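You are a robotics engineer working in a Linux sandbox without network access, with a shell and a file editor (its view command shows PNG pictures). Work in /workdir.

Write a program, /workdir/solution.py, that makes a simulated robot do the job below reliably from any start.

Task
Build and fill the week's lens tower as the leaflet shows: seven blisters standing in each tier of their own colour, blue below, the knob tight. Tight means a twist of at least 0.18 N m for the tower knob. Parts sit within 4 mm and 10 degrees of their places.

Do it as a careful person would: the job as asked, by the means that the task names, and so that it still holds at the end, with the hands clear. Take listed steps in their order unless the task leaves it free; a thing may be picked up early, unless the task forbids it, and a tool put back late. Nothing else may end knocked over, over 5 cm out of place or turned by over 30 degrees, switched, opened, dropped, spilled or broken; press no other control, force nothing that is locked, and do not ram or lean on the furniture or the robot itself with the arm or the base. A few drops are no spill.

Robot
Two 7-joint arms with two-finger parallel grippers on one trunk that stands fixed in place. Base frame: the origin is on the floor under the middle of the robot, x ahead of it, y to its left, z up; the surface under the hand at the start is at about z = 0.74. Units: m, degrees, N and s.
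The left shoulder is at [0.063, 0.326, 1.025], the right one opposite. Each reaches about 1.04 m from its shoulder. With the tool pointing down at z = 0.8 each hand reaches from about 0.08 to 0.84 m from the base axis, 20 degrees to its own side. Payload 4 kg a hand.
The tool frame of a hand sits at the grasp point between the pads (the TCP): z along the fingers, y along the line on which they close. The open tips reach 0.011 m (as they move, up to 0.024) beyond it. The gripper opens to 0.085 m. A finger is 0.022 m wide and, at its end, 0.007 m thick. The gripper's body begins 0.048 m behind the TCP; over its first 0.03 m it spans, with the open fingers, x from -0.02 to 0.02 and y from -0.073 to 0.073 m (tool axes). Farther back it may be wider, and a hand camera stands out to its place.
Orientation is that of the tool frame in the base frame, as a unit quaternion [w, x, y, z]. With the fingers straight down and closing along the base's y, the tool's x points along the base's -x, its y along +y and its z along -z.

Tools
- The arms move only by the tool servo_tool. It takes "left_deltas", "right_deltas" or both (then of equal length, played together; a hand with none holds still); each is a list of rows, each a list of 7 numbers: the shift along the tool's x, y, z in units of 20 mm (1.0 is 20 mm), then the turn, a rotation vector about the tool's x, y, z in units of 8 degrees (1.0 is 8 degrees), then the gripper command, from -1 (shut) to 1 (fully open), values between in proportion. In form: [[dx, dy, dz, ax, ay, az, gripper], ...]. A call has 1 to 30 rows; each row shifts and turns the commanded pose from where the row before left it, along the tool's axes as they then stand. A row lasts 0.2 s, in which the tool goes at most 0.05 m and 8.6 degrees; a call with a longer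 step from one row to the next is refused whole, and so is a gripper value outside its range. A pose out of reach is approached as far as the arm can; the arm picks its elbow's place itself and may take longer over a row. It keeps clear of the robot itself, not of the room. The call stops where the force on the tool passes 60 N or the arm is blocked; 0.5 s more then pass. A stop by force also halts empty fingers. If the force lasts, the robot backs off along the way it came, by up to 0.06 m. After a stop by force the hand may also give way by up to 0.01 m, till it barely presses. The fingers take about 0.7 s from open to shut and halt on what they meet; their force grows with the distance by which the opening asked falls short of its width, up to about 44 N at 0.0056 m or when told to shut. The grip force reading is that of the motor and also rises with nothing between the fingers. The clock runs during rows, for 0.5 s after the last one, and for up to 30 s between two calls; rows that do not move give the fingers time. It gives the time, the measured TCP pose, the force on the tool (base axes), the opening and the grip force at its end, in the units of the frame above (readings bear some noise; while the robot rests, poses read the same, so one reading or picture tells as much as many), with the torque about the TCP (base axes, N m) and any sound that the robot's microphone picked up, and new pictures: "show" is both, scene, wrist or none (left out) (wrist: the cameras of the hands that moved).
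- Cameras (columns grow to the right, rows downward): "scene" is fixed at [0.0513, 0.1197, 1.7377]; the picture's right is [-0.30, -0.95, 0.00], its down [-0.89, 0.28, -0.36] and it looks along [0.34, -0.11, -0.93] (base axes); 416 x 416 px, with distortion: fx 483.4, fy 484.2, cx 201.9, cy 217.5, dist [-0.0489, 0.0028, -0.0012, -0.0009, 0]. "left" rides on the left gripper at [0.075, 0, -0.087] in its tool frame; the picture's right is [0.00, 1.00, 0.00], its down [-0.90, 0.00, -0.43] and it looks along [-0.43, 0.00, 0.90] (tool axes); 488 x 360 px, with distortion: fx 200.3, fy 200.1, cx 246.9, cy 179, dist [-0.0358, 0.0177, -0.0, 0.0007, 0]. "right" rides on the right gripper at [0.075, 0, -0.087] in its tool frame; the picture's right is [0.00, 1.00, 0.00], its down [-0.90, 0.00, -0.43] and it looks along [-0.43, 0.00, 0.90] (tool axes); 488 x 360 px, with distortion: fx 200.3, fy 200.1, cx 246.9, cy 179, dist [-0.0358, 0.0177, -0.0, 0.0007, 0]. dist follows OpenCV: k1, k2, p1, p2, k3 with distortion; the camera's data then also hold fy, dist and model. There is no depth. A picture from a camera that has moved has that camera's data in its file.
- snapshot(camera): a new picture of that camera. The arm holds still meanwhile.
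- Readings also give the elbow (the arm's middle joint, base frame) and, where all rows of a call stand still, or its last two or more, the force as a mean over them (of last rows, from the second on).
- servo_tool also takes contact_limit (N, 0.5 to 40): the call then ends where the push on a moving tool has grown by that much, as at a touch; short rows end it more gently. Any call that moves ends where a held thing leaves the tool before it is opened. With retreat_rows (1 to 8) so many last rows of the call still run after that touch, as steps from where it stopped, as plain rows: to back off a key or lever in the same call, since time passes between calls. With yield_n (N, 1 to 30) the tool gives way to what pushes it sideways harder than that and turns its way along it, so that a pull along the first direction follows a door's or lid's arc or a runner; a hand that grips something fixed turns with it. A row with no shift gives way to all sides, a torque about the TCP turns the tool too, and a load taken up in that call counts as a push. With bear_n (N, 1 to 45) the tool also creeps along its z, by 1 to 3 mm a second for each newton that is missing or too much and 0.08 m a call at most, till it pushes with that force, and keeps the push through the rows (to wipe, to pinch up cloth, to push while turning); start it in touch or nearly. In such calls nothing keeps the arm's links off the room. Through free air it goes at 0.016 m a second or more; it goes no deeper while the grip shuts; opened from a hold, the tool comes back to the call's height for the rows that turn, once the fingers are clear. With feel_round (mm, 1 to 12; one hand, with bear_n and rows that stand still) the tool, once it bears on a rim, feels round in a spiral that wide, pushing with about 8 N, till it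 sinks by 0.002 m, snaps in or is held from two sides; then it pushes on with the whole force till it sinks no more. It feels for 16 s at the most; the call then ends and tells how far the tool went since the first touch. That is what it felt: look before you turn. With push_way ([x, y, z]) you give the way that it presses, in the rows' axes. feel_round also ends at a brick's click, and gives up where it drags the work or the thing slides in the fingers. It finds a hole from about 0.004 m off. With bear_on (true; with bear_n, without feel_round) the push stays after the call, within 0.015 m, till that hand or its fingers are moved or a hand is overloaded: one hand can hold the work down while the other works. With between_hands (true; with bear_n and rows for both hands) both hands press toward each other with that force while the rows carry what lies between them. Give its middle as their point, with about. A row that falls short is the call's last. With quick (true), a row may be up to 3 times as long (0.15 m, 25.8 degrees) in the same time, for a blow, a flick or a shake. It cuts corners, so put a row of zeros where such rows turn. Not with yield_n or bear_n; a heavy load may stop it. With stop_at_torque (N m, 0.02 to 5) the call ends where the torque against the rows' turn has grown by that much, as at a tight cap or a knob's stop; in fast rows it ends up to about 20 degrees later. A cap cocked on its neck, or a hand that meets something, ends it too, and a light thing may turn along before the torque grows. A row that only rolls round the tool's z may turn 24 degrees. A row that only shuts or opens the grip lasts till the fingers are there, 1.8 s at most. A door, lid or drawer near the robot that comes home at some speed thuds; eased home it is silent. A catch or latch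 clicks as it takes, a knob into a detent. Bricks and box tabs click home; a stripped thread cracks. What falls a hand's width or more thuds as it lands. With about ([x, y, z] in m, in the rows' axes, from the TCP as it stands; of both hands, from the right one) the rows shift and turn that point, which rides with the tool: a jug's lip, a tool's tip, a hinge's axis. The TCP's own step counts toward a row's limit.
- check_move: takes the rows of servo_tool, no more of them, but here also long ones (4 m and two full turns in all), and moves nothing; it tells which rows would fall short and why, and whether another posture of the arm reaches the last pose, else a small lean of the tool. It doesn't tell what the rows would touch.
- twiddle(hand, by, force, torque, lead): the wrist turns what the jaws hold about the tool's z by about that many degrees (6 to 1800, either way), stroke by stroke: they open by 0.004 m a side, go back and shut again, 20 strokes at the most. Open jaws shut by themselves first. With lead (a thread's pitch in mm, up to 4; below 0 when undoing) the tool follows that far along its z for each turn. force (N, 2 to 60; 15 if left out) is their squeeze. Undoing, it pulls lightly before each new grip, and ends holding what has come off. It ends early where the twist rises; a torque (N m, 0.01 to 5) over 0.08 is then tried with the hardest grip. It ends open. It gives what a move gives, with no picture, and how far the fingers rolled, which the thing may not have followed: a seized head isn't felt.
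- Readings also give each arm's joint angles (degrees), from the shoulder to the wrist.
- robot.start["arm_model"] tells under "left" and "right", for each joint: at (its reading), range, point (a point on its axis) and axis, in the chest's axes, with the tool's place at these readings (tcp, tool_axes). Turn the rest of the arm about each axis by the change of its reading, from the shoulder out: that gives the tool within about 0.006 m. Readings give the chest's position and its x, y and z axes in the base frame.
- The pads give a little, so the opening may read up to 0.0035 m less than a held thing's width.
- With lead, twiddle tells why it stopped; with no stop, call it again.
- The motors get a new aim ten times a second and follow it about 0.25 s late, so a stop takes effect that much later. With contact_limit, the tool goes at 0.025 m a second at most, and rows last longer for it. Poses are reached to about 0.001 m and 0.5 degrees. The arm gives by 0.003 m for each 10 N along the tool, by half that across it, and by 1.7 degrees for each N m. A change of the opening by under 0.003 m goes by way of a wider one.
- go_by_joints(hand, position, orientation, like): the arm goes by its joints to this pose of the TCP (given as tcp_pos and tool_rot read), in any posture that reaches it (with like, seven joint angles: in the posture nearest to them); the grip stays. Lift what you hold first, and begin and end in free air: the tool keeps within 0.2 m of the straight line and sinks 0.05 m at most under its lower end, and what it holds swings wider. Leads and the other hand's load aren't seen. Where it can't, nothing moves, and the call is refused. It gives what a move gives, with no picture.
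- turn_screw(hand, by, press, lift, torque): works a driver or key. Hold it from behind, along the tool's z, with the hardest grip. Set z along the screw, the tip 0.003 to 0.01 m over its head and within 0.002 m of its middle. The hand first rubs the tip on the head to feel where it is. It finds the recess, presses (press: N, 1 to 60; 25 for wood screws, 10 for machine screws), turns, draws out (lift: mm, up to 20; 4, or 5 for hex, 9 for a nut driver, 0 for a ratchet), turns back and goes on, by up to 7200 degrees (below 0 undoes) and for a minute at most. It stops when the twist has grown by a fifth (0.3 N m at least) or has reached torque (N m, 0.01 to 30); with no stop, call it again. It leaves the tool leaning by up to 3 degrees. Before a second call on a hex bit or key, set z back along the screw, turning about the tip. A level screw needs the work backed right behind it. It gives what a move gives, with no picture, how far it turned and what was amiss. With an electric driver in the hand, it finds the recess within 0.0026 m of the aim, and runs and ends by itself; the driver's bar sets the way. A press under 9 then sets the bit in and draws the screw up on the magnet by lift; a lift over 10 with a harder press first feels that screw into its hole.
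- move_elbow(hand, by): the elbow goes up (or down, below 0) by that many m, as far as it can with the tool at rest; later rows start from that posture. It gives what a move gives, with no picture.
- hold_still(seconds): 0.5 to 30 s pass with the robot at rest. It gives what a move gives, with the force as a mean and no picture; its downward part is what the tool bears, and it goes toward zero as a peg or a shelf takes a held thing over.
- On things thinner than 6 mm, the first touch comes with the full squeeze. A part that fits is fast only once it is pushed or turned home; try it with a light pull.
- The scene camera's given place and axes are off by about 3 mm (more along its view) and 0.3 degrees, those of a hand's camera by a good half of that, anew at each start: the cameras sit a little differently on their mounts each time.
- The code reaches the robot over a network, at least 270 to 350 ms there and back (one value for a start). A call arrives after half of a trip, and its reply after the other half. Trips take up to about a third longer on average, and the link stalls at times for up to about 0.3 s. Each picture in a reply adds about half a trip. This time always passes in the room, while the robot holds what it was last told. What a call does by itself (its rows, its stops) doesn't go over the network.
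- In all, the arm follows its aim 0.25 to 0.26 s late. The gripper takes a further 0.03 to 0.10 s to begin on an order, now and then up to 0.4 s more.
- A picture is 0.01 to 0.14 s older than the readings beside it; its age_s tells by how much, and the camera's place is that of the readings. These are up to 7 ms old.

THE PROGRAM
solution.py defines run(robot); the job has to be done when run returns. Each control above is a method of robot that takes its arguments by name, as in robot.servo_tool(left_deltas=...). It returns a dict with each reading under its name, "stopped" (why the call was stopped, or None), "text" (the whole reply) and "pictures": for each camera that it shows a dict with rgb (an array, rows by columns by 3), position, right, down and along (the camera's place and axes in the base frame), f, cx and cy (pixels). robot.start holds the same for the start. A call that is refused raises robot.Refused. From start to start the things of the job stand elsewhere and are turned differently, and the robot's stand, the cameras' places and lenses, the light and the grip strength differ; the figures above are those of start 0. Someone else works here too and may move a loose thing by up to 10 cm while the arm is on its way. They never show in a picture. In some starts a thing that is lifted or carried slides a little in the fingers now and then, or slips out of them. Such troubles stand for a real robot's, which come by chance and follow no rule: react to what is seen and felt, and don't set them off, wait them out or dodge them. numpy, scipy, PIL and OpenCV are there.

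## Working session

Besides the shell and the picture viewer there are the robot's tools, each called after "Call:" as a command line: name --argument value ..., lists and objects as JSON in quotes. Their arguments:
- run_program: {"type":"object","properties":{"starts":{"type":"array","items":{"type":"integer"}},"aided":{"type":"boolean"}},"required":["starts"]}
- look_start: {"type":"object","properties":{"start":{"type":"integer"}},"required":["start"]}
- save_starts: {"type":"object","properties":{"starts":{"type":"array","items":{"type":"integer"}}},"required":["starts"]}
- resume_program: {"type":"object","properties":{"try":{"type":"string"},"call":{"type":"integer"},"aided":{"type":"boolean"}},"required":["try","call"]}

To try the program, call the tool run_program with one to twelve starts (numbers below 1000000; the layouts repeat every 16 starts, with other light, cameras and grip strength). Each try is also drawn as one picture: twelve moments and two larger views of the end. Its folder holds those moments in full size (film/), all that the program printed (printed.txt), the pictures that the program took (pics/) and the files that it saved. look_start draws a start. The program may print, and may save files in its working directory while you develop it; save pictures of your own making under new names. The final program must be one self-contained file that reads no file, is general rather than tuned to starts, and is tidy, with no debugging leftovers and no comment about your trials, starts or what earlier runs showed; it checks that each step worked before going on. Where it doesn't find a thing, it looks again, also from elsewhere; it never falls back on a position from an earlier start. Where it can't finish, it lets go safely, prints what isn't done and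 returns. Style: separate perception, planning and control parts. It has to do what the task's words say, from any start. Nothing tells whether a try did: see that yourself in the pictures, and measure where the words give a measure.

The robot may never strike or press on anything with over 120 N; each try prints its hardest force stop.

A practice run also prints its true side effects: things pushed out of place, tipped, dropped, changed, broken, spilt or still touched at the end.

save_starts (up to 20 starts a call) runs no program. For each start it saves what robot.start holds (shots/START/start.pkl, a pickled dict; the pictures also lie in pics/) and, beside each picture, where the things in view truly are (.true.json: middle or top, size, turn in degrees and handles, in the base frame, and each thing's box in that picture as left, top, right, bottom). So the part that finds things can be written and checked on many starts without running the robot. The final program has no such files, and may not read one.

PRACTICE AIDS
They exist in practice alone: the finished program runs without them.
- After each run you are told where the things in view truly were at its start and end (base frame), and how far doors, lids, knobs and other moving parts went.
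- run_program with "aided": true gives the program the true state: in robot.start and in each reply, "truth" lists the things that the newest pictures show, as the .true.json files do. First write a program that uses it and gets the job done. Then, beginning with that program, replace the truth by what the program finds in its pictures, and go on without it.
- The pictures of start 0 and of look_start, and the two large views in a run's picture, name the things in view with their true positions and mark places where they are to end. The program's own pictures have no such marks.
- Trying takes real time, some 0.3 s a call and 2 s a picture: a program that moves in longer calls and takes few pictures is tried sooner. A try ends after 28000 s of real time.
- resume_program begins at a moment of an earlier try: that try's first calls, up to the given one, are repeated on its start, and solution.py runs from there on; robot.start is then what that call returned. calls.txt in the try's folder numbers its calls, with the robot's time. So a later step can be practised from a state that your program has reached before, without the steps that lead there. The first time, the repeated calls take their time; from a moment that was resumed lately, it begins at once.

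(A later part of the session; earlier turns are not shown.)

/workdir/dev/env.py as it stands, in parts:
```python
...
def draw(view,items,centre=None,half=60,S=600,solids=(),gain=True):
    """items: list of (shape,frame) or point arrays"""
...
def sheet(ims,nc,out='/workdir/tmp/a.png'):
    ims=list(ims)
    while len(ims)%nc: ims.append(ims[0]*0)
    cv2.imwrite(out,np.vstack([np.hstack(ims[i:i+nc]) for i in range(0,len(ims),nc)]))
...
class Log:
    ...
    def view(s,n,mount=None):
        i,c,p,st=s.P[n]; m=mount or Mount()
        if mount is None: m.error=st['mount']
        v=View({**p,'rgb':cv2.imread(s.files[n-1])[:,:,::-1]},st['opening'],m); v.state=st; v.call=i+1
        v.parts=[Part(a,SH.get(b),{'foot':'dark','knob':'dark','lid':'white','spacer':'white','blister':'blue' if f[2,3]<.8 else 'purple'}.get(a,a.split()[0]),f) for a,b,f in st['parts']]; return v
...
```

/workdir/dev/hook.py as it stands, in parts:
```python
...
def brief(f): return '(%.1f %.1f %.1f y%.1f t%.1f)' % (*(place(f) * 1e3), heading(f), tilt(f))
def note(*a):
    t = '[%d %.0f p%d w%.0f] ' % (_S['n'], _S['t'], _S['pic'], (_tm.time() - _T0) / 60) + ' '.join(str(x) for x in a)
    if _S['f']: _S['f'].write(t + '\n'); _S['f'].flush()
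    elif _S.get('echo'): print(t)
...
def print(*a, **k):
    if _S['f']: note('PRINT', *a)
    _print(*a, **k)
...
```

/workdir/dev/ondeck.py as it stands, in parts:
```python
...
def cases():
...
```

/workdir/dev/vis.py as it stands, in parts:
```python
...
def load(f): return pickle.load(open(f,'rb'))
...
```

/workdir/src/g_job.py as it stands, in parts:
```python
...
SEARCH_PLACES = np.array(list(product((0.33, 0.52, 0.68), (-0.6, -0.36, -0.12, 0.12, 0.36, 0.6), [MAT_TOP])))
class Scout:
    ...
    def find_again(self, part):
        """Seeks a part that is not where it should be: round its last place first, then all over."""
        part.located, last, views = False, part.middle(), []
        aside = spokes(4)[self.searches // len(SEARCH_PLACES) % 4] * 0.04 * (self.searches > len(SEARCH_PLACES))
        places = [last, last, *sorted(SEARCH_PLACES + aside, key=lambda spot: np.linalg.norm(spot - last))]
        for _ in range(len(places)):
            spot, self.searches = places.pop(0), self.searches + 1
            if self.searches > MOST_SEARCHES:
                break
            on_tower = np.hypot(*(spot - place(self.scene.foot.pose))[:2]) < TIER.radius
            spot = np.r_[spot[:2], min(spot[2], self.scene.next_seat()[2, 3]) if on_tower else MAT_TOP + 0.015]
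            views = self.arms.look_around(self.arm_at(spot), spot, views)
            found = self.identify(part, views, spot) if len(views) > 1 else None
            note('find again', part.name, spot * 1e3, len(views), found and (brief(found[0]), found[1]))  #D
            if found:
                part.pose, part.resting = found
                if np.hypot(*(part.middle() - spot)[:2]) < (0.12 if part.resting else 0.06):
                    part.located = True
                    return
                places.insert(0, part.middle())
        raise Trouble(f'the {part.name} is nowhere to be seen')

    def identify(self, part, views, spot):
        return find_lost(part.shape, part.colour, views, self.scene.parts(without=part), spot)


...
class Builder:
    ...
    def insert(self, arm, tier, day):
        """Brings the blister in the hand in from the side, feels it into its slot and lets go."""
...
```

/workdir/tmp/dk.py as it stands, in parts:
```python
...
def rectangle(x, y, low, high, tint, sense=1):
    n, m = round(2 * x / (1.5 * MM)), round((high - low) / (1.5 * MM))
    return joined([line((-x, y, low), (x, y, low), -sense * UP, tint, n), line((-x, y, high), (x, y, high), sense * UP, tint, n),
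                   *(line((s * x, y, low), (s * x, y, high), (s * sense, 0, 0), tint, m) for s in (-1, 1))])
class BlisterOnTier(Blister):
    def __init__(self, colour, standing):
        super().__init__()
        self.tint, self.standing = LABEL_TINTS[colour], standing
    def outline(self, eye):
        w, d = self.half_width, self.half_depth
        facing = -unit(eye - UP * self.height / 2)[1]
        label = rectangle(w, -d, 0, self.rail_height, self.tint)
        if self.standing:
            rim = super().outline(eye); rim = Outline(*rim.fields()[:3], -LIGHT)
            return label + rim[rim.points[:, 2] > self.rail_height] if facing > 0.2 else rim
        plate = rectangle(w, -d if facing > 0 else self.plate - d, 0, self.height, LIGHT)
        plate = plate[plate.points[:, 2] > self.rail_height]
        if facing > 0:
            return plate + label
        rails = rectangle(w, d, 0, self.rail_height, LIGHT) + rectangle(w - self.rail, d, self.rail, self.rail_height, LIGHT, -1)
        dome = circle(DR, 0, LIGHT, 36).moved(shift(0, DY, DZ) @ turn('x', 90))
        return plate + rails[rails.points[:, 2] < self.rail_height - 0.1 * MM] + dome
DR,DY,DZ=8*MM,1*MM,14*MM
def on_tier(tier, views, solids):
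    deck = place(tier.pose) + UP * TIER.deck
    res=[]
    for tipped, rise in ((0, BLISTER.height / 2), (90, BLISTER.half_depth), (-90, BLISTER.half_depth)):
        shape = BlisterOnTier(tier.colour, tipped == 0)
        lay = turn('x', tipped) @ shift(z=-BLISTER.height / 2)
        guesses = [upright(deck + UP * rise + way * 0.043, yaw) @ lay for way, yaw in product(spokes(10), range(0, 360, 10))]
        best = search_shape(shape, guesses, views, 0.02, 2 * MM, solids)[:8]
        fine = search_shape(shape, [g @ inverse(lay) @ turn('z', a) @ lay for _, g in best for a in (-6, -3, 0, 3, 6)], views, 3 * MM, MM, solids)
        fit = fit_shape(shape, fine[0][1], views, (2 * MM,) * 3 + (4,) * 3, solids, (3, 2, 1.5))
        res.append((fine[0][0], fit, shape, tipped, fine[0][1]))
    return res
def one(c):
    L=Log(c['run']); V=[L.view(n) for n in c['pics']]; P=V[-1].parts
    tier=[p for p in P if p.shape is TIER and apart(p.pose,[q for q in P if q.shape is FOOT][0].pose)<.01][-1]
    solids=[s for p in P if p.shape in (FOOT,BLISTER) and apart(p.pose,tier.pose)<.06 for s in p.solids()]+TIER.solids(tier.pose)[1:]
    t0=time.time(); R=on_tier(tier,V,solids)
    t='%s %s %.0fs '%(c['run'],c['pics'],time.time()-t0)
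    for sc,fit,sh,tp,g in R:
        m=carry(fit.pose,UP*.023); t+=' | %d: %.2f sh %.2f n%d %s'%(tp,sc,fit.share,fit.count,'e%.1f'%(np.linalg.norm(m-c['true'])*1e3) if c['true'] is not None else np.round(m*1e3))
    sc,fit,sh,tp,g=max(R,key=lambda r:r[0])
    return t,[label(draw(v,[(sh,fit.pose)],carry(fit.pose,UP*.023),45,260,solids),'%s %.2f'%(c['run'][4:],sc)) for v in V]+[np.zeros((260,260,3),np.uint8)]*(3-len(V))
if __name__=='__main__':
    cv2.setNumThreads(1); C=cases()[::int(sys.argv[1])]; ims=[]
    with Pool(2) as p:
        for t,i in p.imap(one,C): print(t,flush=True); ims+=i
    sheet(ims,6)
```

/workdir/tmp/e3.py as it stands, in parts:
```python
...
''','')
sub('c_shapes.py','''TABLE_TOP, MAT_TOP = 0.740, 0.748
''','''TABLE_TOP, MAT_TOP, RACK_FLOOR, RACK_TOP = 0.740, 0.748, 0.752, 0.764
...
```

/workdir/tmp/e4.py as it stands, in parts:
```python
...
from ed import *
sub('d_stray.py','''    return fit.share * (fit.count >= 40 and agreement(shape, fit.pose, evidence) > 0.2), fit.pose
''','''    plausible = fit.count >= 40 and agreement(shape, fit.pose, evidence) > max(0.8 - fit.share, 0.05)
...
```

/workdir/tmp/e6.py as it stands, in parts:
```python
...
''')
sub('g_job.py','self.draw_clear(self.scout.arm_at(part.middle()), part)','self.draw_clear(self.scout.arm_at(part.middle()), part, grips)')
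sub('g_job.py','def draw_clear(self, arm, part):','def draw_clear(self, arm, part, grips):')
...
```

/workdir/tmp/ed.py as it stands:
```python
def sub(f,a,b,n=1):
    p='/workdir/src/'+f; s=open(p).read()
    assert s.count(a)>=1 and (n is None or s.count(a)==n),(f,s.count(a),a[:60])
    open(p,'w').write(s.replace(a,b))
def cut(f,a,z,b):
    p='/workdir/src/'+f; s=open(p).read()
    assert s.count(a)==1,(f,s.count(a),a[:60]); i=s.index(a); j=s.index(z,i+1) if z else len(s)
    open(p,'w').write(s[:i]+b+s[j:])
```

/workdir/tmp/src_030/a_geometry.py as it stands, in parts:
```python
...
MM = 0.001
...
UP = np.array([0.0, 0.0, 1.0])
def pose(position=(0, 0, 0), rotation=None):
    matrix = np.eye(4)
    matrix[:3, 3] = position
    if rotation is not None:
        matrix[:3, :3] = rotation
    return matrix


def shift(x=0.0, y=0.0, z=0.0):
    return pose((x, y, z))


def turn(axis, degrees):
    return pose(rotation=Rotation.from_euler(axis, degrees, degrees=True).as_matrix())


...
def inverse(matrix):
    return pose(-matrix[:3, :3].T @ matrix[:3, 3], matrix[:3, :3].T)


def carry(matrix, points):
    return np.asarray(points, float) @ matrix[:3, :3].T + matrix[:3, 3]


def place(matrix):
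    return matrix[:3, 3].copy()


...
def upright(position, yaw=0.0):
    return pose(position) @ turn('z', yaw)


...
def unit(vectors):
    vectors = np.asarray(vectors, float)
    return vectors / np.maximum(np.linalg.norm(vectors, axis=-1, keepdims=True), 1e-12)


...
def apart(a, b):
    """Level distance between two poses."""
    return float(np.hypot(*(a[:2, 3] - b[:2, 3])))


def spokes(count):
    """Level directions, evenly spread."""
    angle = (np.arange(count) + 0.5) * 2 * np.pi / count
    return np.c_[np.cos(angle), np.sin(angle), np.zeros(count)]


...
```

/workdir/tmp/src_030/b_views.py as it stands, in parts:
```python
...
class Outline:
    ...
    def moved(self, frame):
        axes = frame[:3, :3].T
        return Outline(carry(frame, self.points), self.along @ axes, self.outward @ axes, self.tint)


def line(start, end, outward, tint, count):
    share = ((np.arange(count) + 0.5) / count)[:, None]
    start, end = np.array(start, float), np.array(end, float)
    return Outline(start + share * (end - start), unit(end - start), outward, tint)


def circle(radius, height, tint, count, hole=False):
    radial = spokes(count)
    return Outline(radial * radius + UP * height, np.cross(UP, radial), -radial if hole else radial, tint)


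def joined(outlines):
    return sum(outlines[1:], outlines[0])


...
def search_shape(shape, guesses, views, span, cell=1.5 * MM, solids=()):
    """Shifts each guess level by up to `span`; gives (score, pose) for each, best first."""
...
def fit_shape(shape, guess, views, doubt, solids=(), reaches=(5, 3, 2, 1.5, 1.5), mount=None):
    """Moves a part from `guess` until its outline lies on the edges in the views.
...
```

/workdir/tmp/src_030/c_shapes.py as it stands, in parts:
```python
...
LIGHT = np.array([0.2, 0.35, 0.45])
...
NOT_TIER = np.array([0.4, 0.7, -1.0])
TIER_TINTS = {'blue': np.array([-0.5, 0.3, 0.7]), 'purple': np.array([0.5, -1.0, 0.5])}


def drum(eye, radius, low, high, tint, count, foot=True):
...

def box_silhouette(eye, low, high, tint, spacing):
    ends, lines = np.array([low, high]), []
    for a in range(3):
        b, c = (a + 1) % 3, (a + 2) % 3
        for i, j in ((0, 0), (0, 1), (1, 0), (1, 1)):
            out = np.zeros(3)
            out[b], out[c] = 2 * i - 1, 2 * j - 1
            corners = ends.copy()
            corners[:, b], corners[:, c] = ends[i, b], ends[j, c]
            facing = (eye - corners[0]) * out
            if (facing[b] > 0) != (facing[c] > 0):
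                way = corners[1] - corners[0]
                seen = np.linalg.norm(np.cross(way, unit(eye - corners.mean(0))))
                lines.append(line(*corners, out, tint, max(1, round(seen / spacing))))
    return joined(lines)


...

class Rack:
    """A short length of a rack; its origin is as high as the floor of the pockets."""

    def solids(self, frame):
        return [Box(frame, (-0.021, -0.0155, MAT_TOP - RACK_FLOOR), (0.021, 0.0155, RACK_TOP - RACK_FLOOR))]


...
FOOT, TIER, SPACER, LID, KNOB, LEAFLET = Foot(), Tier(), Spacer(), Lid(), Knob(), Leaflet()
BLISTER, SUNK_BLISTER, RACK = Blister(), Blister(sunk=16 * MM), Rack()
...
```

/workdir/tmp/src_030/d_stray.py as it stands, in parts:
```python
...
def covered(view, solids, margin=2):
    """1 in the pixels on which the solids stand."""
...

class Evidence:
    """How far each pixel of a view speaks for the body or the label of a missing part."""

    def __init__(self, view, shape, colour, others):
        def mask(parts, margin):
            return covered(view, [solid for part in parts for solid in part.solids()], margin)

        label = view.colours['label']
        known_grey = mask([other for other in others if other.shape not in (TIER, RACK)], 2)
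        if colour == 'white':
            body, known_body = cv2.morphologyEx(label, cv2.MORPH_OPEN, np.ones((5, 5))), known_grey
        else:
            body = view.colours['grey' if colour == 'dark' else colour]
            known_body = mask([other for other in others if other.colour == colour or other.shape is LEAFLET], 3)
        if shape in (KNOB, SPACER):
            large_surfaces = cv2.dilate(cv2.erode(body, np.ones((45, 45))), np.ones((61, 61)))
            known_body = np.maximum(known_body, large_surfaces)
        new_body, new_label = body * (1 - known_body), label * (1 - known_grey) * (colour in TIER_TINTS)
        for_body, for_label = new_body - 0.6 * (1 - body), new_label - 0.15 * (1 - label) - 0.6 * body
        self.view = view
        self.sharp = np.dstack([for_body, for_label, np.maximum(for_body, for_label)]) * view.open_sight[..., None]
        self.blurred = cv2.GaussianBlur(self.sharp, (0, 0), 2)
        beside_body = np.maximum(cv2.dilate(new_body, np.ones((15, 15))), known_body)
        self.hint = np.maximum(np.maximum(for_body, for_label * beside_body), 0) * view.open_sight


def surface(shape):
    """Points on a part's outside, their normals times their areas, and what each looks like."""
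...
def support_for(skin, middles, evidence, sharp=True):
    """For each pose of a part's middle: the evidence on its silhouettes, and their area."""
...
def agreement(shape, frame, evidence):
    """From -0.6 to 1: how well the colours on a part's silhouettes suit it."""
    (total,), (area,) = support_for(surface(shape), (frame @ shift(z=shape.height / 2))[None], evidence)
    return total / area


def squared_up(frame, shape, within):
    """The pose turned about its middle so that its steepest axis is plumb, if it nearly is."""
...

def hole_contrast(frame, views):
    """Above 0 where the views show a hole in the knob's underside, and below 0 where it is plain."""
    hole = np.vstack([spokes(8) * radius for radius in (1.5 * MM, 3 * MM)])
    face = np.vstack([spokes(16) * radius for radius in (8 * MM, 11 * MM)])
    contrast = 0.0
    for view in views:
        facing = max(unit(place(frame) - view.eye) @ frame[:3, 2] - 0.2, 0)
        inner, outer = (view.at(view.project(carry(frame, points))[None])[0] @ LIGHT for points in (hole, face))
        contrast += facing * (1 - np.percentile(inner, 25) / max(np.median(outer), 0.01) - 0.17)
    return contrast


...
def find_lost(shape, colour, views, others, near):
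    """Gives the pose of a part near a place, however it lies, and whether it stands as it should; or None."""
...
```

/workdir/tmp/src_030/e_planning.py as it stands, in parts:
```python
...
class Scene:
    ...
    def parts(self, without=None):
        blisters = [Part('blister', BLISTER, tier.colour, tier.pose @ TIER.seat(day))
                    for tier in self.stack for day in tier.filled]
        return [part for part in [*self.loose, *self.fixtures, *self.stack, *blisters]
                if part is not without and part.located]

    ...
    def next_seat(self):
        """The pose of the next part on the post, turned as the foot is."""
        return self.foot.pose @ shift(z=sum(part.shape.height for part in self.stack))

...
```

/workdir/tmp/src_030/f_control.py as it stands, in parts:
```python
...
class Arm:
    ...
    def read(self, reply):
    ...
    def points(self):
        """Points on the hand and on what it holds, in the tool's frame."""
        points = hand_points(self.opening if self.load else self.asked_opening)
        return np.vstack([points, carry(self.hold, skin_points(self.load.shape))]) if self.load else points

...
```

View /workdir/tmp/a.png

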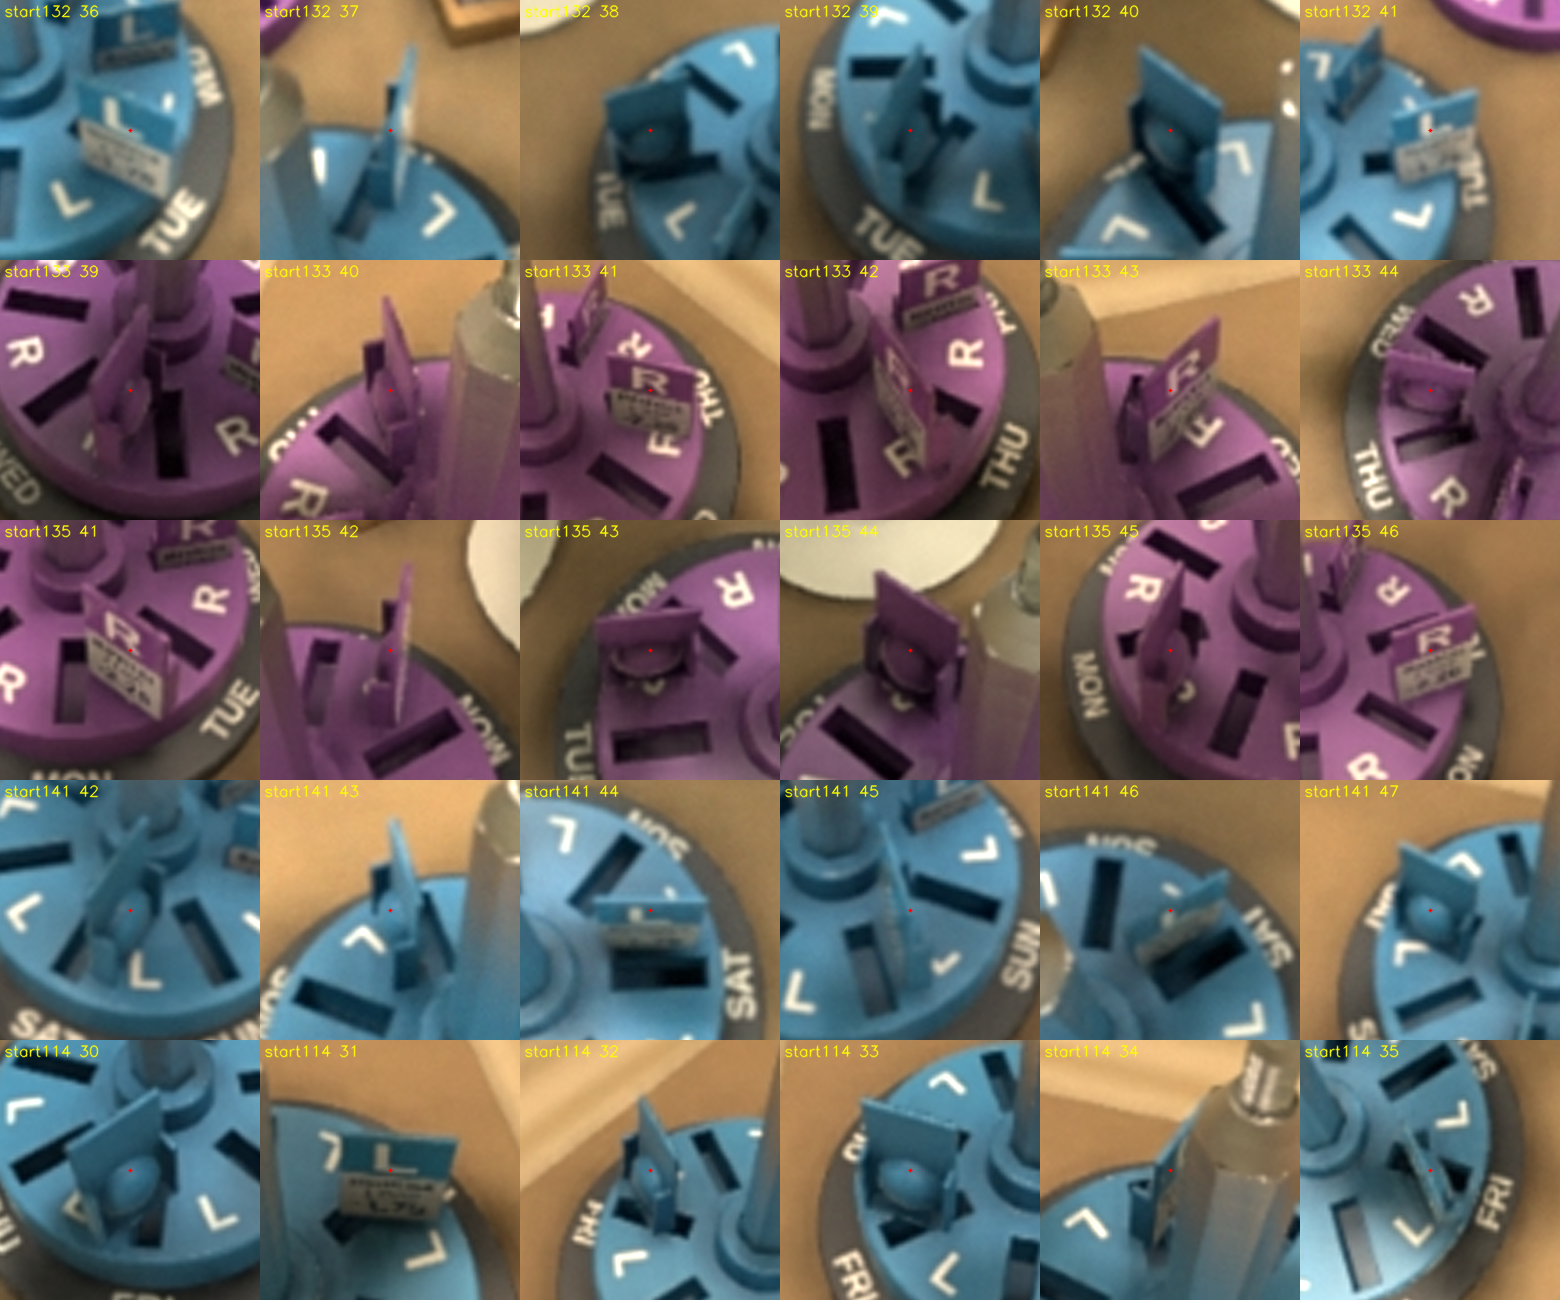

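```bash
cd /workdir && python - <<'EOF'
s=open('tmp/dk.py').read()
a=s.index("        if self.standing:\n"); b=s.index("        plate = rectangle(")
s=s[:a]+'''        if self.standing:
            rim = super().outline(eye)
            return label + rim[rim.points[:, 2] > self.rail_height] if facing > 0.1 else rim[rim.points[:, 2] > 0.012]
'''+s[b:]
a=s.index("def on_tier(")
s=s[:a]+'''def deck_evidence(view, tier, others):
    e = Evidence(view, BLISTER, tier.colour, [o for o in others if o.shape is not FOOT] + [Post(o) for o in others if o.shape is FOOT])
    return e
class Post:
    def __init__(s, foot): s.shape, s.colour, s.f = FOOT, 'dark', foot
    def solids(s): return s.f.solids()[1:]
def on_tier(tier, views, solids, others):
    deck = place(tier.pose) + UP * TIER.deck
    ev = [deck_evidence(v, tier, others) for v in views]
    for e, v in zip(ev, views):
        ring = covered(v, [o for o in others if o.shape is FOOT][0].solids()[:1], 2) * (1 - covered(v, tier.solids()[:1], 0))
        e.sharp[..., 1:] = np.minimum(e.sharp[..., 1:], np.where(ring[..., None] > 0, np.maximum(e.sharp[..., :1], 0), 9))
        e.blurred = cv2.GaussianBlur(e.sharp, (0, 0), 2)
    res=[]; skin = surface(BLISTER)
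    spots = [way * r for r in np.arange(0.024, 0.06, 0.004) for way in spokes(round(r / 0.004 * 6.3))]
    for tipped, rise in ((0, BLISTER.height / 2), (90, BLISTER.half_depth), (-90, BLISTER.half_depth))[:NA]:
        shape = BlisterOnTier(tier.colour, tipped == 0)
        lay = turn('x', tipped) @ shift(z=-BLISTER.height / 2)
        M = np.array([upright(deck + UP * rise, yaw) @ turn('x', tipped) for yaw in range(0, 360, 15)])
        M = np.array([pose(s) for s in spots])[:, None] @ M[None]; M = M.reshape(-1, 4, 4)
        sc = np.concatenate([support_for(skin, m, ev, False)[0] for m in np.array_split(M, 6)])
        top = M[np.argsort(-sc)[:12]]
        fine = search_shape(shape, [m @ turn('x', -tipped) @ turn('z', a) @ lay for m in top for a in (-7, 0, 7)], views, 4 * MM, MM, solids)
        fit = fit_shape(shape, fine[0][1], views, (2 * MM,) * 3 + (4,) * 3, solids, (3, 2, 1.5))
        res.append((agreement(BLISTER, fit.pose, ev), fit, shape, tipped, fine[0][1]))
    return res
NA=1
'''+s[s.index("def one(c):"):]
s=s.replace("on_tier(tier,V,solids)","on_tier(tier,V,solids,P)").replace("sheet(ims,6)","sheet(ims[:42],6)")
s=s.replace("C=cases()[::int(sys.argv[1])]","C=sorted(cases(),key=lambda c:c['true'] is None or c['true'][2]<.8)")
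open('tmp/dk2.py','w').write(s)
EOF
timeout 560 python tmp/dk2.py 2
```

```text
029_start132 [36, 37, 38] 4s  | 0: 0.16 sh 0.58 n212 e0.4
029_start132 [39, 40, 41] 5s  | 0: 0.23 sh 0.58 n224 e1.0
029_start133 [39, 40, 41] 4s  | 0: 0.19 sh 0.47 n222 e1.0
029_start133 [42, 43, 44] 4s  | 0: 0.18 sh 0.49 n264 e0.8
029_start135 [41, 42, 43] 4s  | 0: 0.14 sh 0.52 n209 e0.5
029_start135 [44, 45, 46] 4s  | 0: 0.22 sh 0.57 n224 e0.3
029_start141 [42, 43, 44] 4s  | 0: 0.09 sh 0.56 n220 e1.2
029_start141 [45, 46, 47] 4s  | 0: 0.04 sh 0.58 n250 e1.7
028_start114 [30, 31, 32] 4s  | 0: 0.14 sh 0.66 n229 e1.0
028_start114 [33, 34, 35] 4s  | 0: -0.06 sh 0.55 n141 e1.2
029_start130 [47, 48, 49] 4s  | 0: -0.05 sh 0.21 n195 e21.5
029_start130 [50, 51, 52] 4s  | 0: -0.07 sh 0.09 n105 e17.3
029_start131 [46, 47, 48] 4s  | 0: -0.02 sh 0.42 n202 e19.5
029_start131 [49, 50, 51] 4s  | 0: 0.12 sh 0.42 n263 e22.1
029_start134 [36, 37, 38] 4s  | 0: -0.11 sh 0.27 n93 e53.6
029_start134 [39, 40, 41] 4s  | 0: -0.05 sh 0.28 n197 e35.1
029_start136 [51, 52, 53] 4s  | 0: -0.11 sh 0.25 n138 e23.9
029_start136 [54, 55, 56] 4s  | 0: -0.04 sh 0.21 n147 e25.5
029_start137 [54, 55, 56] 4s  | 0: -0.05 sh 0.16 n175 e55.0
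029_start137 [57, 58, 59] 4s  | 0: -0.03 sh 0.22 n209 e39.7
029_start138 [31, 32, 33] 4s  | 0: 0.15 sh 0.37 n163 [493.  73. 807.]
029_start138 [34, 35, 36] 4s  | 0: 0.05 sh 0.22 n263 [496.  71. 806.]
029_start139 [42, 43, 44] 7s  | 0: -0.07 sh 0.18 n181 e23.7
029_start139 [45, 46, 47] 4s  | 0: -0.06 sh 0.17 n137 e22.7
029_start140 [74, 75, 76] 7s  | 0: -0.08 sh 0.15 n106 [505.  23. 805.]
029_start140 [77, 78, 79] 4s  | 0: -0.08 sh 0.27 n67 [535.  33. 807.]
024_start5 [35, 36, 37] 4s  | 0: -0.08 sh 0.24 n190 [535.  19. 807.]
```

```bash
cd /workdir && sed -i 's/^NA=1/NA=3/' tmp/dk2.py && timeout 560 python tmp/dk2.py 2
```

```text
029_start132 [36, 37, 38] 10s  | 0: 0.16 sh 0.58 n212 e0.4 | 90: -0.01 sh 0.16 n373 e45.4 | -90: -0.05 sh 0.16 n327 e21.5
029_start132 [39, 40, 41] 10s  | 0: 0.23 sh 0.58 n224 e1.0 | 90: -0.02 sh 0.16 n271 e76.7 | -90: -0.07 sh 0.17 n263 e103.0
029_start133 [39, 40, 41] 8s  | 0: 0.19 sh 0.47 n222 e1.0 | 90: -0.02 sh 0.17 n407 e61.8 | -90: -0.08 sh 0.20 n306 e98.3
029_start133 [42, 43, 44] 9s  | 0: 0.18 sh 0.49 n264 e0.8 | 90: -0.06 sh 0.22 n278 e59.6 | -90: -0.06 sh 0.22 n320 e80.8
029_start135 [41, 42, 43] 10s  | 0: 0.14 sh 0.52 n209 e0.5 | 90: -0.04 sh 0.21 n442 e49.4 | -90: -0.08 sh 0.17 n273 e101.8
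029_start135 [44, 45, 46] 10s  | 0: 0.22 sh 0.57 n224 e0.3 | 90: -0.04 sh 0.19 n281 e67.0 | -90: -0.08 sh 0.17 n342 e85.5
029_start141 [42, 43, 44] 10s  | 0: 0.09 sh 0.56 n220 e1.2 | 90: -0.03 sh 0.18 n312 e34.2 | -90: -0.05 sh 0.14 n243 e99.8
029_start141 [45, 46, 47] 10s  | 0: 0.04 sh 0.58 n250 e1.7 | 90: -0.04 sh 0.18 n374 e33.2 | -90: -0.08 sh 0.14 n271 e100.1
028_start114 [30, 31, 32] 9s  | 0: 0.14 sh 0.66 n229 e1.0 | 90: -0.05 sh 0.17 n479 e79.0 | -90: -0.07 sh 0.18 n285 e86.4
028_start114 [33, 34, 35] 9s  | 0: -0.06 sh 0.55 n141 e1.2 | 90: -0.01 sh 0.20 n464 e46.0 | -90: 0.06 sh 0.21 n285 e89.9
029_start130 [47, 48, 49] 9s  | 0: -0.05 sh 0.21 n195 e21.5 | 90: -0.05 sh 0.55 n460 e12.4 | -90: -0.07 sh 0.18 n274 e87.4
029_start130 [50, 51, 52] 10s  | 0: -0.07 sh 0.09 n105 e17.3 | 90: -0.01 sh 0.57 n438 e12.8 | -90: -0.05 sh 0.17 n341 e77.5
029_start131 [46, 47, 48] 8s  | 0: -0.02 sh 0.42 n202 e19.5 | 90: -0.09 sh 0.22 n317 e42.1 | -90: 0.64 sh 0.80 n342 e1.6
029_start131 [49, 50, 51] 9s  | 0: 0.12 sh 0.42 n263 e22.1 | 90: -0.05 sh 0.22 n499 e53.7 | -90: 0.62 sh 0.81 n342 e1.6
029_start134 [36, 37, 38] 9s  | 0: -0.11 sh 0.27 n93 e53.6 | 90: -0.00 sh 0.19 n390 e12.5 | -90: -0.08 sh 0.13 n307 e94.0
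029_start134 [39, 40, 41] 10s  | 0: -0.05 sh 0.28 n197 e35.1 | 90: -0.04 sh 0.18 n269 e67.1 | -90: -0.07 sh 0.16 n270 e100.4
029_start136 [51, 52, 53] 9s  | 0: -0.11 sh 0.25 n138 e23.9 | 90: -0.02 sh 0.18 n345 e25.9 | -90: -0.06 sh 0.12 n342 e64.9
029_start136 [54, 55, 56] 10s  | 0: -0.04 sh 0.21 n147 e25.5 | 90: -0.01 sh 0.28 n546 e4.6 | -90: -0.03 sh 0.16 n310 e83.4
029_start137 [54, 55, 56] 9s  | 0: -0.05 sh 0.16 n175 e55.0 | 90: -0.08 sh 0.21 n340 e79.7 | -90: -0.06 sh 0.20 n255 e99.5
029_start137 [57, 58, 59] 9s  | 0: -0.03 sh 0.22 n209 e39.7 | 90: -0.01 sh 0.50 n546 e0.6 | -90: -0.05 sh 0.21 n289 e90.8
029_start138 [31, 32, 33] 9s  | 0: 0.15 sh 0.37 n163 [493.  73. 807.] | 90: -0.05 sh 0.21 n474 [500.  29. 786.] | -90: 0.42 sh 0.78 n286 [489.  76. 789.]
029_start138 [34, 35, 36] 11s  | 0: 0.05 sh 0.22 n263 [496.  71. 806.] | 90: -0.07 sh 0.22 n427 [446.  25. 787.] | -90: 0.51 sh 0.82 n300 [489.  77. 788.]
029_start139 [42, 43, 44] 16s  | 0: -0.07 sh 0.18 n181 e23.7 | 90: -0.01 sh 0.27 n462 e17.2 | -90: 0.05 sh 0.17 n318 e47.5
029_start139 [45, 46, 47] 14s  | 0: -0.06 sh 0.17 n137 e22.7 | 90: -0.01 sh 0.33 n546 e6.3 | -90: -0.01 sh 0.15 n251 e47.5
029_start140 [74, 75, 76] 17s  | 0: -0.08 sh 0.15 n106 [505.  23. 805.] | 90: -0.00 sh 0.28 n343 [519.  25. 791.] | -90: -0.09 sh 0.13 n342 [466.  78. 787.]
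029_start140 [77, 78, 79] 17s  | 0: -0.08 sh 0.27 n67 [535.  33. 807.] | 90: -0.02 sh 0.21 n452 [523.  22. 789.] | -90: -0.05 sh 0.19 n265 [503. 108. 786.]
024_start5 [35, 36, 37] 14s  | 0: -0.08 sh 0.24 n190 [535.  19. 807.] | 90: -0.03 sh 0.20 n432 [544.   5. 787.] | -90: -0.06 sh 0.18 n342 [503. -57. 787.]
```

```bash
cd /workdir && python - <<'EOF'
import sys; sys.path.insert(0,'tmp')
from ed import *
sub('c_shapes.py','''TIER_TINTS = {'blue': np.array([-0.5, 0.3, 0.7]), 'purple': np.array([0.5, -1.0, 0.5])}
''','''TIER_TINTS = {'blue': np.array([-0.5, 0.3, 0.7]), 'purple': np.array([0.5, -1.0, 0.5])}
LABEL_TINTS = {'blue': np.array([1.0, 0.0, -0.6]), 'purple': np.array([-0.3, 1.0, -0.3])}
''')
sub('c_shapes.py','''def box_silhouette(''','''def rectangle(half_width, y, low, high, tint, hole=False):
    """The border of an upright rectangle across x."""
    corners = np.array([(-half_width, y, low), (half_width, y, low), (half_width, y, high), (-half_width, y, high)])
    return joined([line(a, b, np.cross((0, -1 if hole else 1, 0), unit(b - a)), tint,
                        round(np.linalg.norm(b - a) / (1.5 * MM))) for a, b in zip(corners, np.roll(corners, -1, 0))])


def box_silhouette(''')
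sub('c_shapes.py','''class Rack:
''','''class BlisterOnTier(Blister):
    """A blister as it shows on a tier of its own colour: by its label, or by its dome and rails."""

    def __init__(self, colour, standing):
        super().__init__()
        self.label_tint, self.standing = LABEL_TINTS[colour], standing

    def outline(self, eye):
        w, d, rails_end = self.half_width, self.half_depth, self.rail_height
        label, facing = rectangle(w, -d, 0, rails_end, self.label_tint), -unit(eye - UP * self.height / 2)[1]
        if self.standing:
            rim = super().outline(eye)
            return label + rim[rim.points[:, 2] > rails_end] if facing > 0.1 else rim[rim.points[:, 2] > 12 * MM]
        plate = rectangle(w, -d if facing > 0 else self.plate - d, 0, self.height, LIGHT)
        plate = plate[plate.points[:, 2] > rails_end]
        if facing > 0:
            return plate + label
        rails = rectangle(w, d, 0, rails_end, LIGHT) + rectangle(w - self.rail, d, self.rail, rails_end, LIGHT, True)
        dome = circle(8 * MM, 0, LIGHT, 36).moved(shift(0, MM, 14 * MM) @ turn('x', 90))
        return plate + rails[rails.points[:, 2] < rails_end - 0.1 * MM] + dome


class Rack:
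''')
sub('d_stray.py','''class Evidence:
    """How far each pixel of a view speaks for the body or the label of a missing part."""

    def __init__(self, view, shape, colour, others):
''','''def higher_than(tier, parts):
    """The solids that reach higher than a tier's deck."""
    return [solid for part in parts for solid in part.solids()
            if solid.corners()[:, 2].max() > tier.pose[2, 3] + TIER.deck + MM]


class Evidence:
    """How far each pixel of a view speaks for the body or the label of a missing part.

    With `tier`, labels count on that tier's deck too, though the grey foot lies behind it.
    """

    def __init__(self, view, shape, colour, others, tier=None):
''')
sub('d_stray.py','''        if colour == 'white':
            body, known_body''','''        if tier:
            on_deck = covered(view, tier.solids()[:1], 0) > 0
            known_grey[on_deck] = covered(view, higher_than(tier, others))[on_deck]
        if colour == 'white':
            body, known_body''')
sub('d_stray.py','''def hole_contrast(''','''def blister_on_tier(tier, views, others):
    """Gives the pose of a blister that stands or lies on the deck of its own tier; or None."""
    evidence = [Evidence(view, BLISTER, tier.colour, others, tier) for view in views]
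    solids, skin, fits = higher_than(tier, others), surface(BLISTER), []
    for tipped, rise in ((0, BLISTER.height / 2), (-90, BLISTER.half_depth), (90, BLISTER.half_depth)):
        shape, centre = BlisterOnTier(tier.colour, not tipped), place(tier.pose) + UP * (TIER.deck + rise)
        laid = turn('x', tipped) @ shift(z=-BLISTER.height / 2)
        if tipped == 90:
            # With its dome up it shows no label, and only its edges give it away.
            guesses = [upright(centre + way * 0.043, yaw) @ laid for way, yaw in product(spokes(10), range(0, 360, 10))]
            guesses = [guess for _, guess in search_shape(shape, guesses, views, 0.02, 2 * MM, solids)]
        else:
            spots = np.vstack([centre + spokes(round(1.6 * radius)) * radius * MM for radius in range(24, 60, 4)])
            middles = np.array([upright(spot, yaw) for spot, yaw in product(spots, range(0, 360, 15))])
            scores = [support_for(skin, some @ turn('x', tipped), evidence, False)[0] for some in np.split(middles, 8)]
            guesses = middles[np.argsort(-np.concatenate(scores))] @ laid
        guesses = [guess @ inverse(laid) @ turn('z', yaw) @ laid for guess, yaw in product(guesses[:12], (-5, 0, 5))]
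        guess = search_shape(shape, guesses, views, 4 * MM, MM, solids)[0][1]
        fits.append(fit_shape(shape, guess, views, (2 * MM, 2 * MM, 2 * MM, 4, 4, 4), solids, (3, 2, 1.5)))
    note('on tier?', [('%.2f' % fit.share, fit.count, brief(fit.pose)) for fit in fits])  #D
    fit = max(fits, key=lambda fit: fit.share * (fit.count > 120))
    return squared_up(fit.pose, BLISTER, 5) if fit.count > 120 and fit.share > 0.45 else None


def hole_contrast(''')
sub('g_job.py','''        return find_lost(part.shape, part.colour, views, self.scene.parts(without=part), spot)
''','''        """Gives the pose of a part in views of a spot, and whether it rests as it should; or None."""
        others, top = self.scene.parts(without=part), self.scene.stack[-1]
        found = find_lost(part.shape, part.colour, views, others, spot)
        if not found and part.shape is BLISTER and top.shape is TIER and apart(top.pose, pose(spot)) < 0.09:
            frame = blister_on_tier(top, views, others)
            return None if frame is None else (frame, False)
        return found
''')
sub('g_job.py','''        places = [last, last, *sorted(SEARCH_PLACES + aside, key=lambda spot: np.linalg.norm(spot - last))]
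''','''        places = [*(SEARCH_PLACES + aside), place(self.scene.next_seat())]
        places = [last, last, *sorted(places, key=lambda spot: np.linalg.norm(spot - last))]
''')
EOF
cat > tmp/dk3.py <<'EOF'
import sys; sys.path.insert(0,'/workdir/dev')
from ondeck import *
from multiprocessing import Pool
def one(c):
    L=Log(c['run']); V=[L.view(n) for n in c['pics']]; P=V[-1].parts; N=[]
    env.note=lambda *a:N.append(' '.join(map(str,a)))
    foot=[q for q in P if q.shape is FOOT][0]
    T=[p for p in P if p.shape is TIER and apart(p.pose,foot.pose)<.01]
    if not T or (c['spot'] is not None and apart(pose(c['spot']),foot.pose)>.09): return None
    tier=max(T,key=lambda p:p.pose[2,3])
    for p in P:
        if p.name=='blister': p.colour=max([t for t in T if t.pose[2,3]<p.pose[2,3]],key=lambda t:t.pose[2,3]).colour
    t0=time.time(); f=blister_on_tier(tier,V,P)
    m=None if f is None else carry(f,UP*.023)
    return '%s %s %.0fs %s %s'%(c['run'],c['pics'],time.time()-t0,'NONE' if f is None else 'e%.1f'%(np.linalg.norm(m-c['true'])*1e3) if c['true'] is not None else np.round(m*1e3),re.findall(r"'(0\.\d\d)', (\d+)",N[-1]))+str(c.get('x',''))
if __name__=='__main__':
    cv2.setNumThreads(1); C=cases()
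    if len(sys.argv)>1:
        K=pickle.load(open('/workdir/tmp/cases.pkl','rb'))
        C=[dict(run=c['run'],pics=list(range(c['pic']-c['n']+1,c['pic']+1)),spot=c['spot'],true=None,x=[(np.round(t[0]*1e3),t[2]) for t in c['truth'][:1]]) for c in K if 'blister' in c['name'] and c['n']>1 and int(c['run'][:3])>=23]
        C=C[::int(sys.argv[1])]
    with Pool(2) as p:
        for t in p.imap(one,C):
            if t: print(t,flush=True)
EOF
timeout 570 python tmp/dk3.py
```

```text
029_start130 [47, 48, 49] 49s e0.6 [('0.21', '195'), ('0.19', '276'), ('0.72', '527')]
029_start130 [50, 51, 52] 47s e0.4 [('0.24', '197'), ('0.14', '234'), ('0.73', '491')]
029_start131 [46, 47, 48] 42s e1.6 [('0.42', '202'), ('0.80', '342'), ('0.44', '546')]
029_start131 [49, 50, 51] 47s e1.6 [('0.38', '249'), ('0.81', '342'), ('0.52', '546')]
029_start132 [36, 37, 38] 42s e0.4 [('0.58', '212'), ('0.14', '324'), ('0.35', '204')]
029_start132 [39, 40, 41] 45s e1.0 [('0.58', '224'), ('0.23', '259'), ('0.24', '427')]
029_start133 [39, 40, 41] 41s e1.0 [('0.47', '222'), ('0.20', '304'), ('0.22', '448')]
029_start133 [42, 43, 44] 43s e0.8 [('0.49', '264'), ('0.18', '324'), ('0.28', '329')]
029_start134 [36, 37, 38] 45s e0.9 [('0.26', '92'), ('0.14', '306'), ('0.81', '541')]
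029_start134 [39, 40, 41] 43s e0.6 [('0.25', '208'), ('0.15', '270'), ('0.78', '511')]
029_start135 [41, 42, 43] 44s e0.5 [('0.52', '209'), ('0.18', '274'), ('0.27', '300')]
029_start135 [44, 45, 46] 40s e0.3 [('0.57', '224'), ('0.18', '342'), ('0.29', '315')]
029_start136 [51, 52, 53] 39s e1.0 [('0.30', '105'), ('0.13', '342'), ('0.75', '485')]
029_start136 [54, 55, 56] 42s e1.1 [('0.21', '147'), ('0.16', '308'), ('0.77', '546')]
029_start137 [54, 55, 56] 38s e0.7 [('0.10', '165'), ('0.17', '253'), ('0.60', '454')]
029_start137 [57, 58, 59] 38s e0.5 [('0.20', '205'), ('0.14', '261'), ('0.50', '546')]
029_start138 [31, 32, 33] 39s [489.  76. 789.] [('0.33', '174'), ('0.78', '286'), ('0.50', '466')]
029_start138 [34, 35, 36] 39s [489.  77. 788.] [('0.36', '263'), ('0.82', '299'), ('0.40', '452')]
029_start139 [42, 43, 44] 35s e0.8 [('0.25', '200'), ('0.17', '320'), ('0.71', '473')]
029_start139 [45, 46, 47] 38s e0.8 [('0.25', '126'), ('0.19', '254'), ('0.65', '541')]
029_start140 [74, 75, 76] 34s [504.  13. 788.] [('0.16', '104'), ('0.16', '342'), ('0.80', '506')]
029_start140 [77, 78, 79] 30s [504.  13. 788.] [('0.23', '90'), ('0.19', '263'), ('0.76', '546')]
029_start141 [42, 43, 44] 30s e1.2 [('0.56', '220'), ('0.15', '249'), ('0.29', '303')]
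029_start141 [45, 46, 47] 41s e1.6 [('0.58', '249'), ('0.14', '273'), ('0.30', '236')]
028_start114 [30, 31, 32] 35s e1.0 [('0.65', '229'), ('0.21', '304'), ('0.26', '408')]
028_start114 [33, 34, 35] 40s e1.2 [('0.55', '141'), ('0.19', '285'), ('0.22', '418')]
024_start5 [35, 36, 37] 28s NONE [('0.30', '208'), ('0.18', '342'), ('0.30', '327')]
```

```bash
cd /workdir && python - <<'EOF'
import sys; sys.path.insert(0,'tmp')
from ed import *
sub('d_stray.py','''        guesses = [guess @ inverse(laid) @ turn('z', yaw) @ laid for guess, yaw in product(guesses[:12], (-5, 0, 5))]
''','''        propped = [pose()] + [shift(z=end) @ turn('x', -tipped / 90 * angle) @ shift(z=-end)
                              for end, angle in ((0, 15), (0, 30), (BLISTER.height, -18)) if tipped]
        guesses = [guess @ inverse(laid) @ turn('z', yaw) @ laid @ prop
                   for guess, yaw, prop in product(guesses[:12], (-5, 0, 5), propped)]
''')
EOF
grep -n "TRUE lies" runs/024_start5/notes.txt | sed -n 1,4p
cat > tmp/dk4.py <<'EOF'
import sys; sys.path.insert(0,'/workdir/dev')
from ondeck import *
c=cases()[-1]; L=Log(c['run']); V=[L.view(n) for n in c['pics']]; P=V[-1].parts
foot=[q for q in P if q.shape is FOOT][0]; tier=[p for p in P if p.shape is TIER and apart(p.pose,foot.pose)<.01][0]
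f=blister_on_tier(tier,V,P)
sheet([draw(v,[(BlisterOnTier('blue',False),f)] if f is not None else [[place(tier.pose)]],place(tier.pose)+UP*.025,70,500) for v in V],3)
EOF
python tmp/dk4.py
```

```text
50:[70 126 p18 w4]    TRUE lies [548. 173. 765.] yaw -95.0 tilt 0 err [ 1.1 -0.5  0.1]
71:[153 278 p37 w8]    TRUE lies [549.  -6. 796.] yaw -164.0 tilt 74 err None
73:[159 293 p39 w8]    TRUE lies [549.  -6. 796.] yaw -164.0 tilt 74 err None
75:[168 307 p42 w9]    TRUE lies [549.  -6. 796.] yaw -164.0 tilt 74 err None
[0 0 p0 w1] on tier? [('0.30', 208, '(537.6 17.8 784.0 y168.6 t3.2)'), ('0.18', 342, '(488.6 -75.0 788.1 y-158.4 t91.3)'), ('0.30', 327, '(533.6 -7.2 787.1 y129.6 t89.5)')]
```

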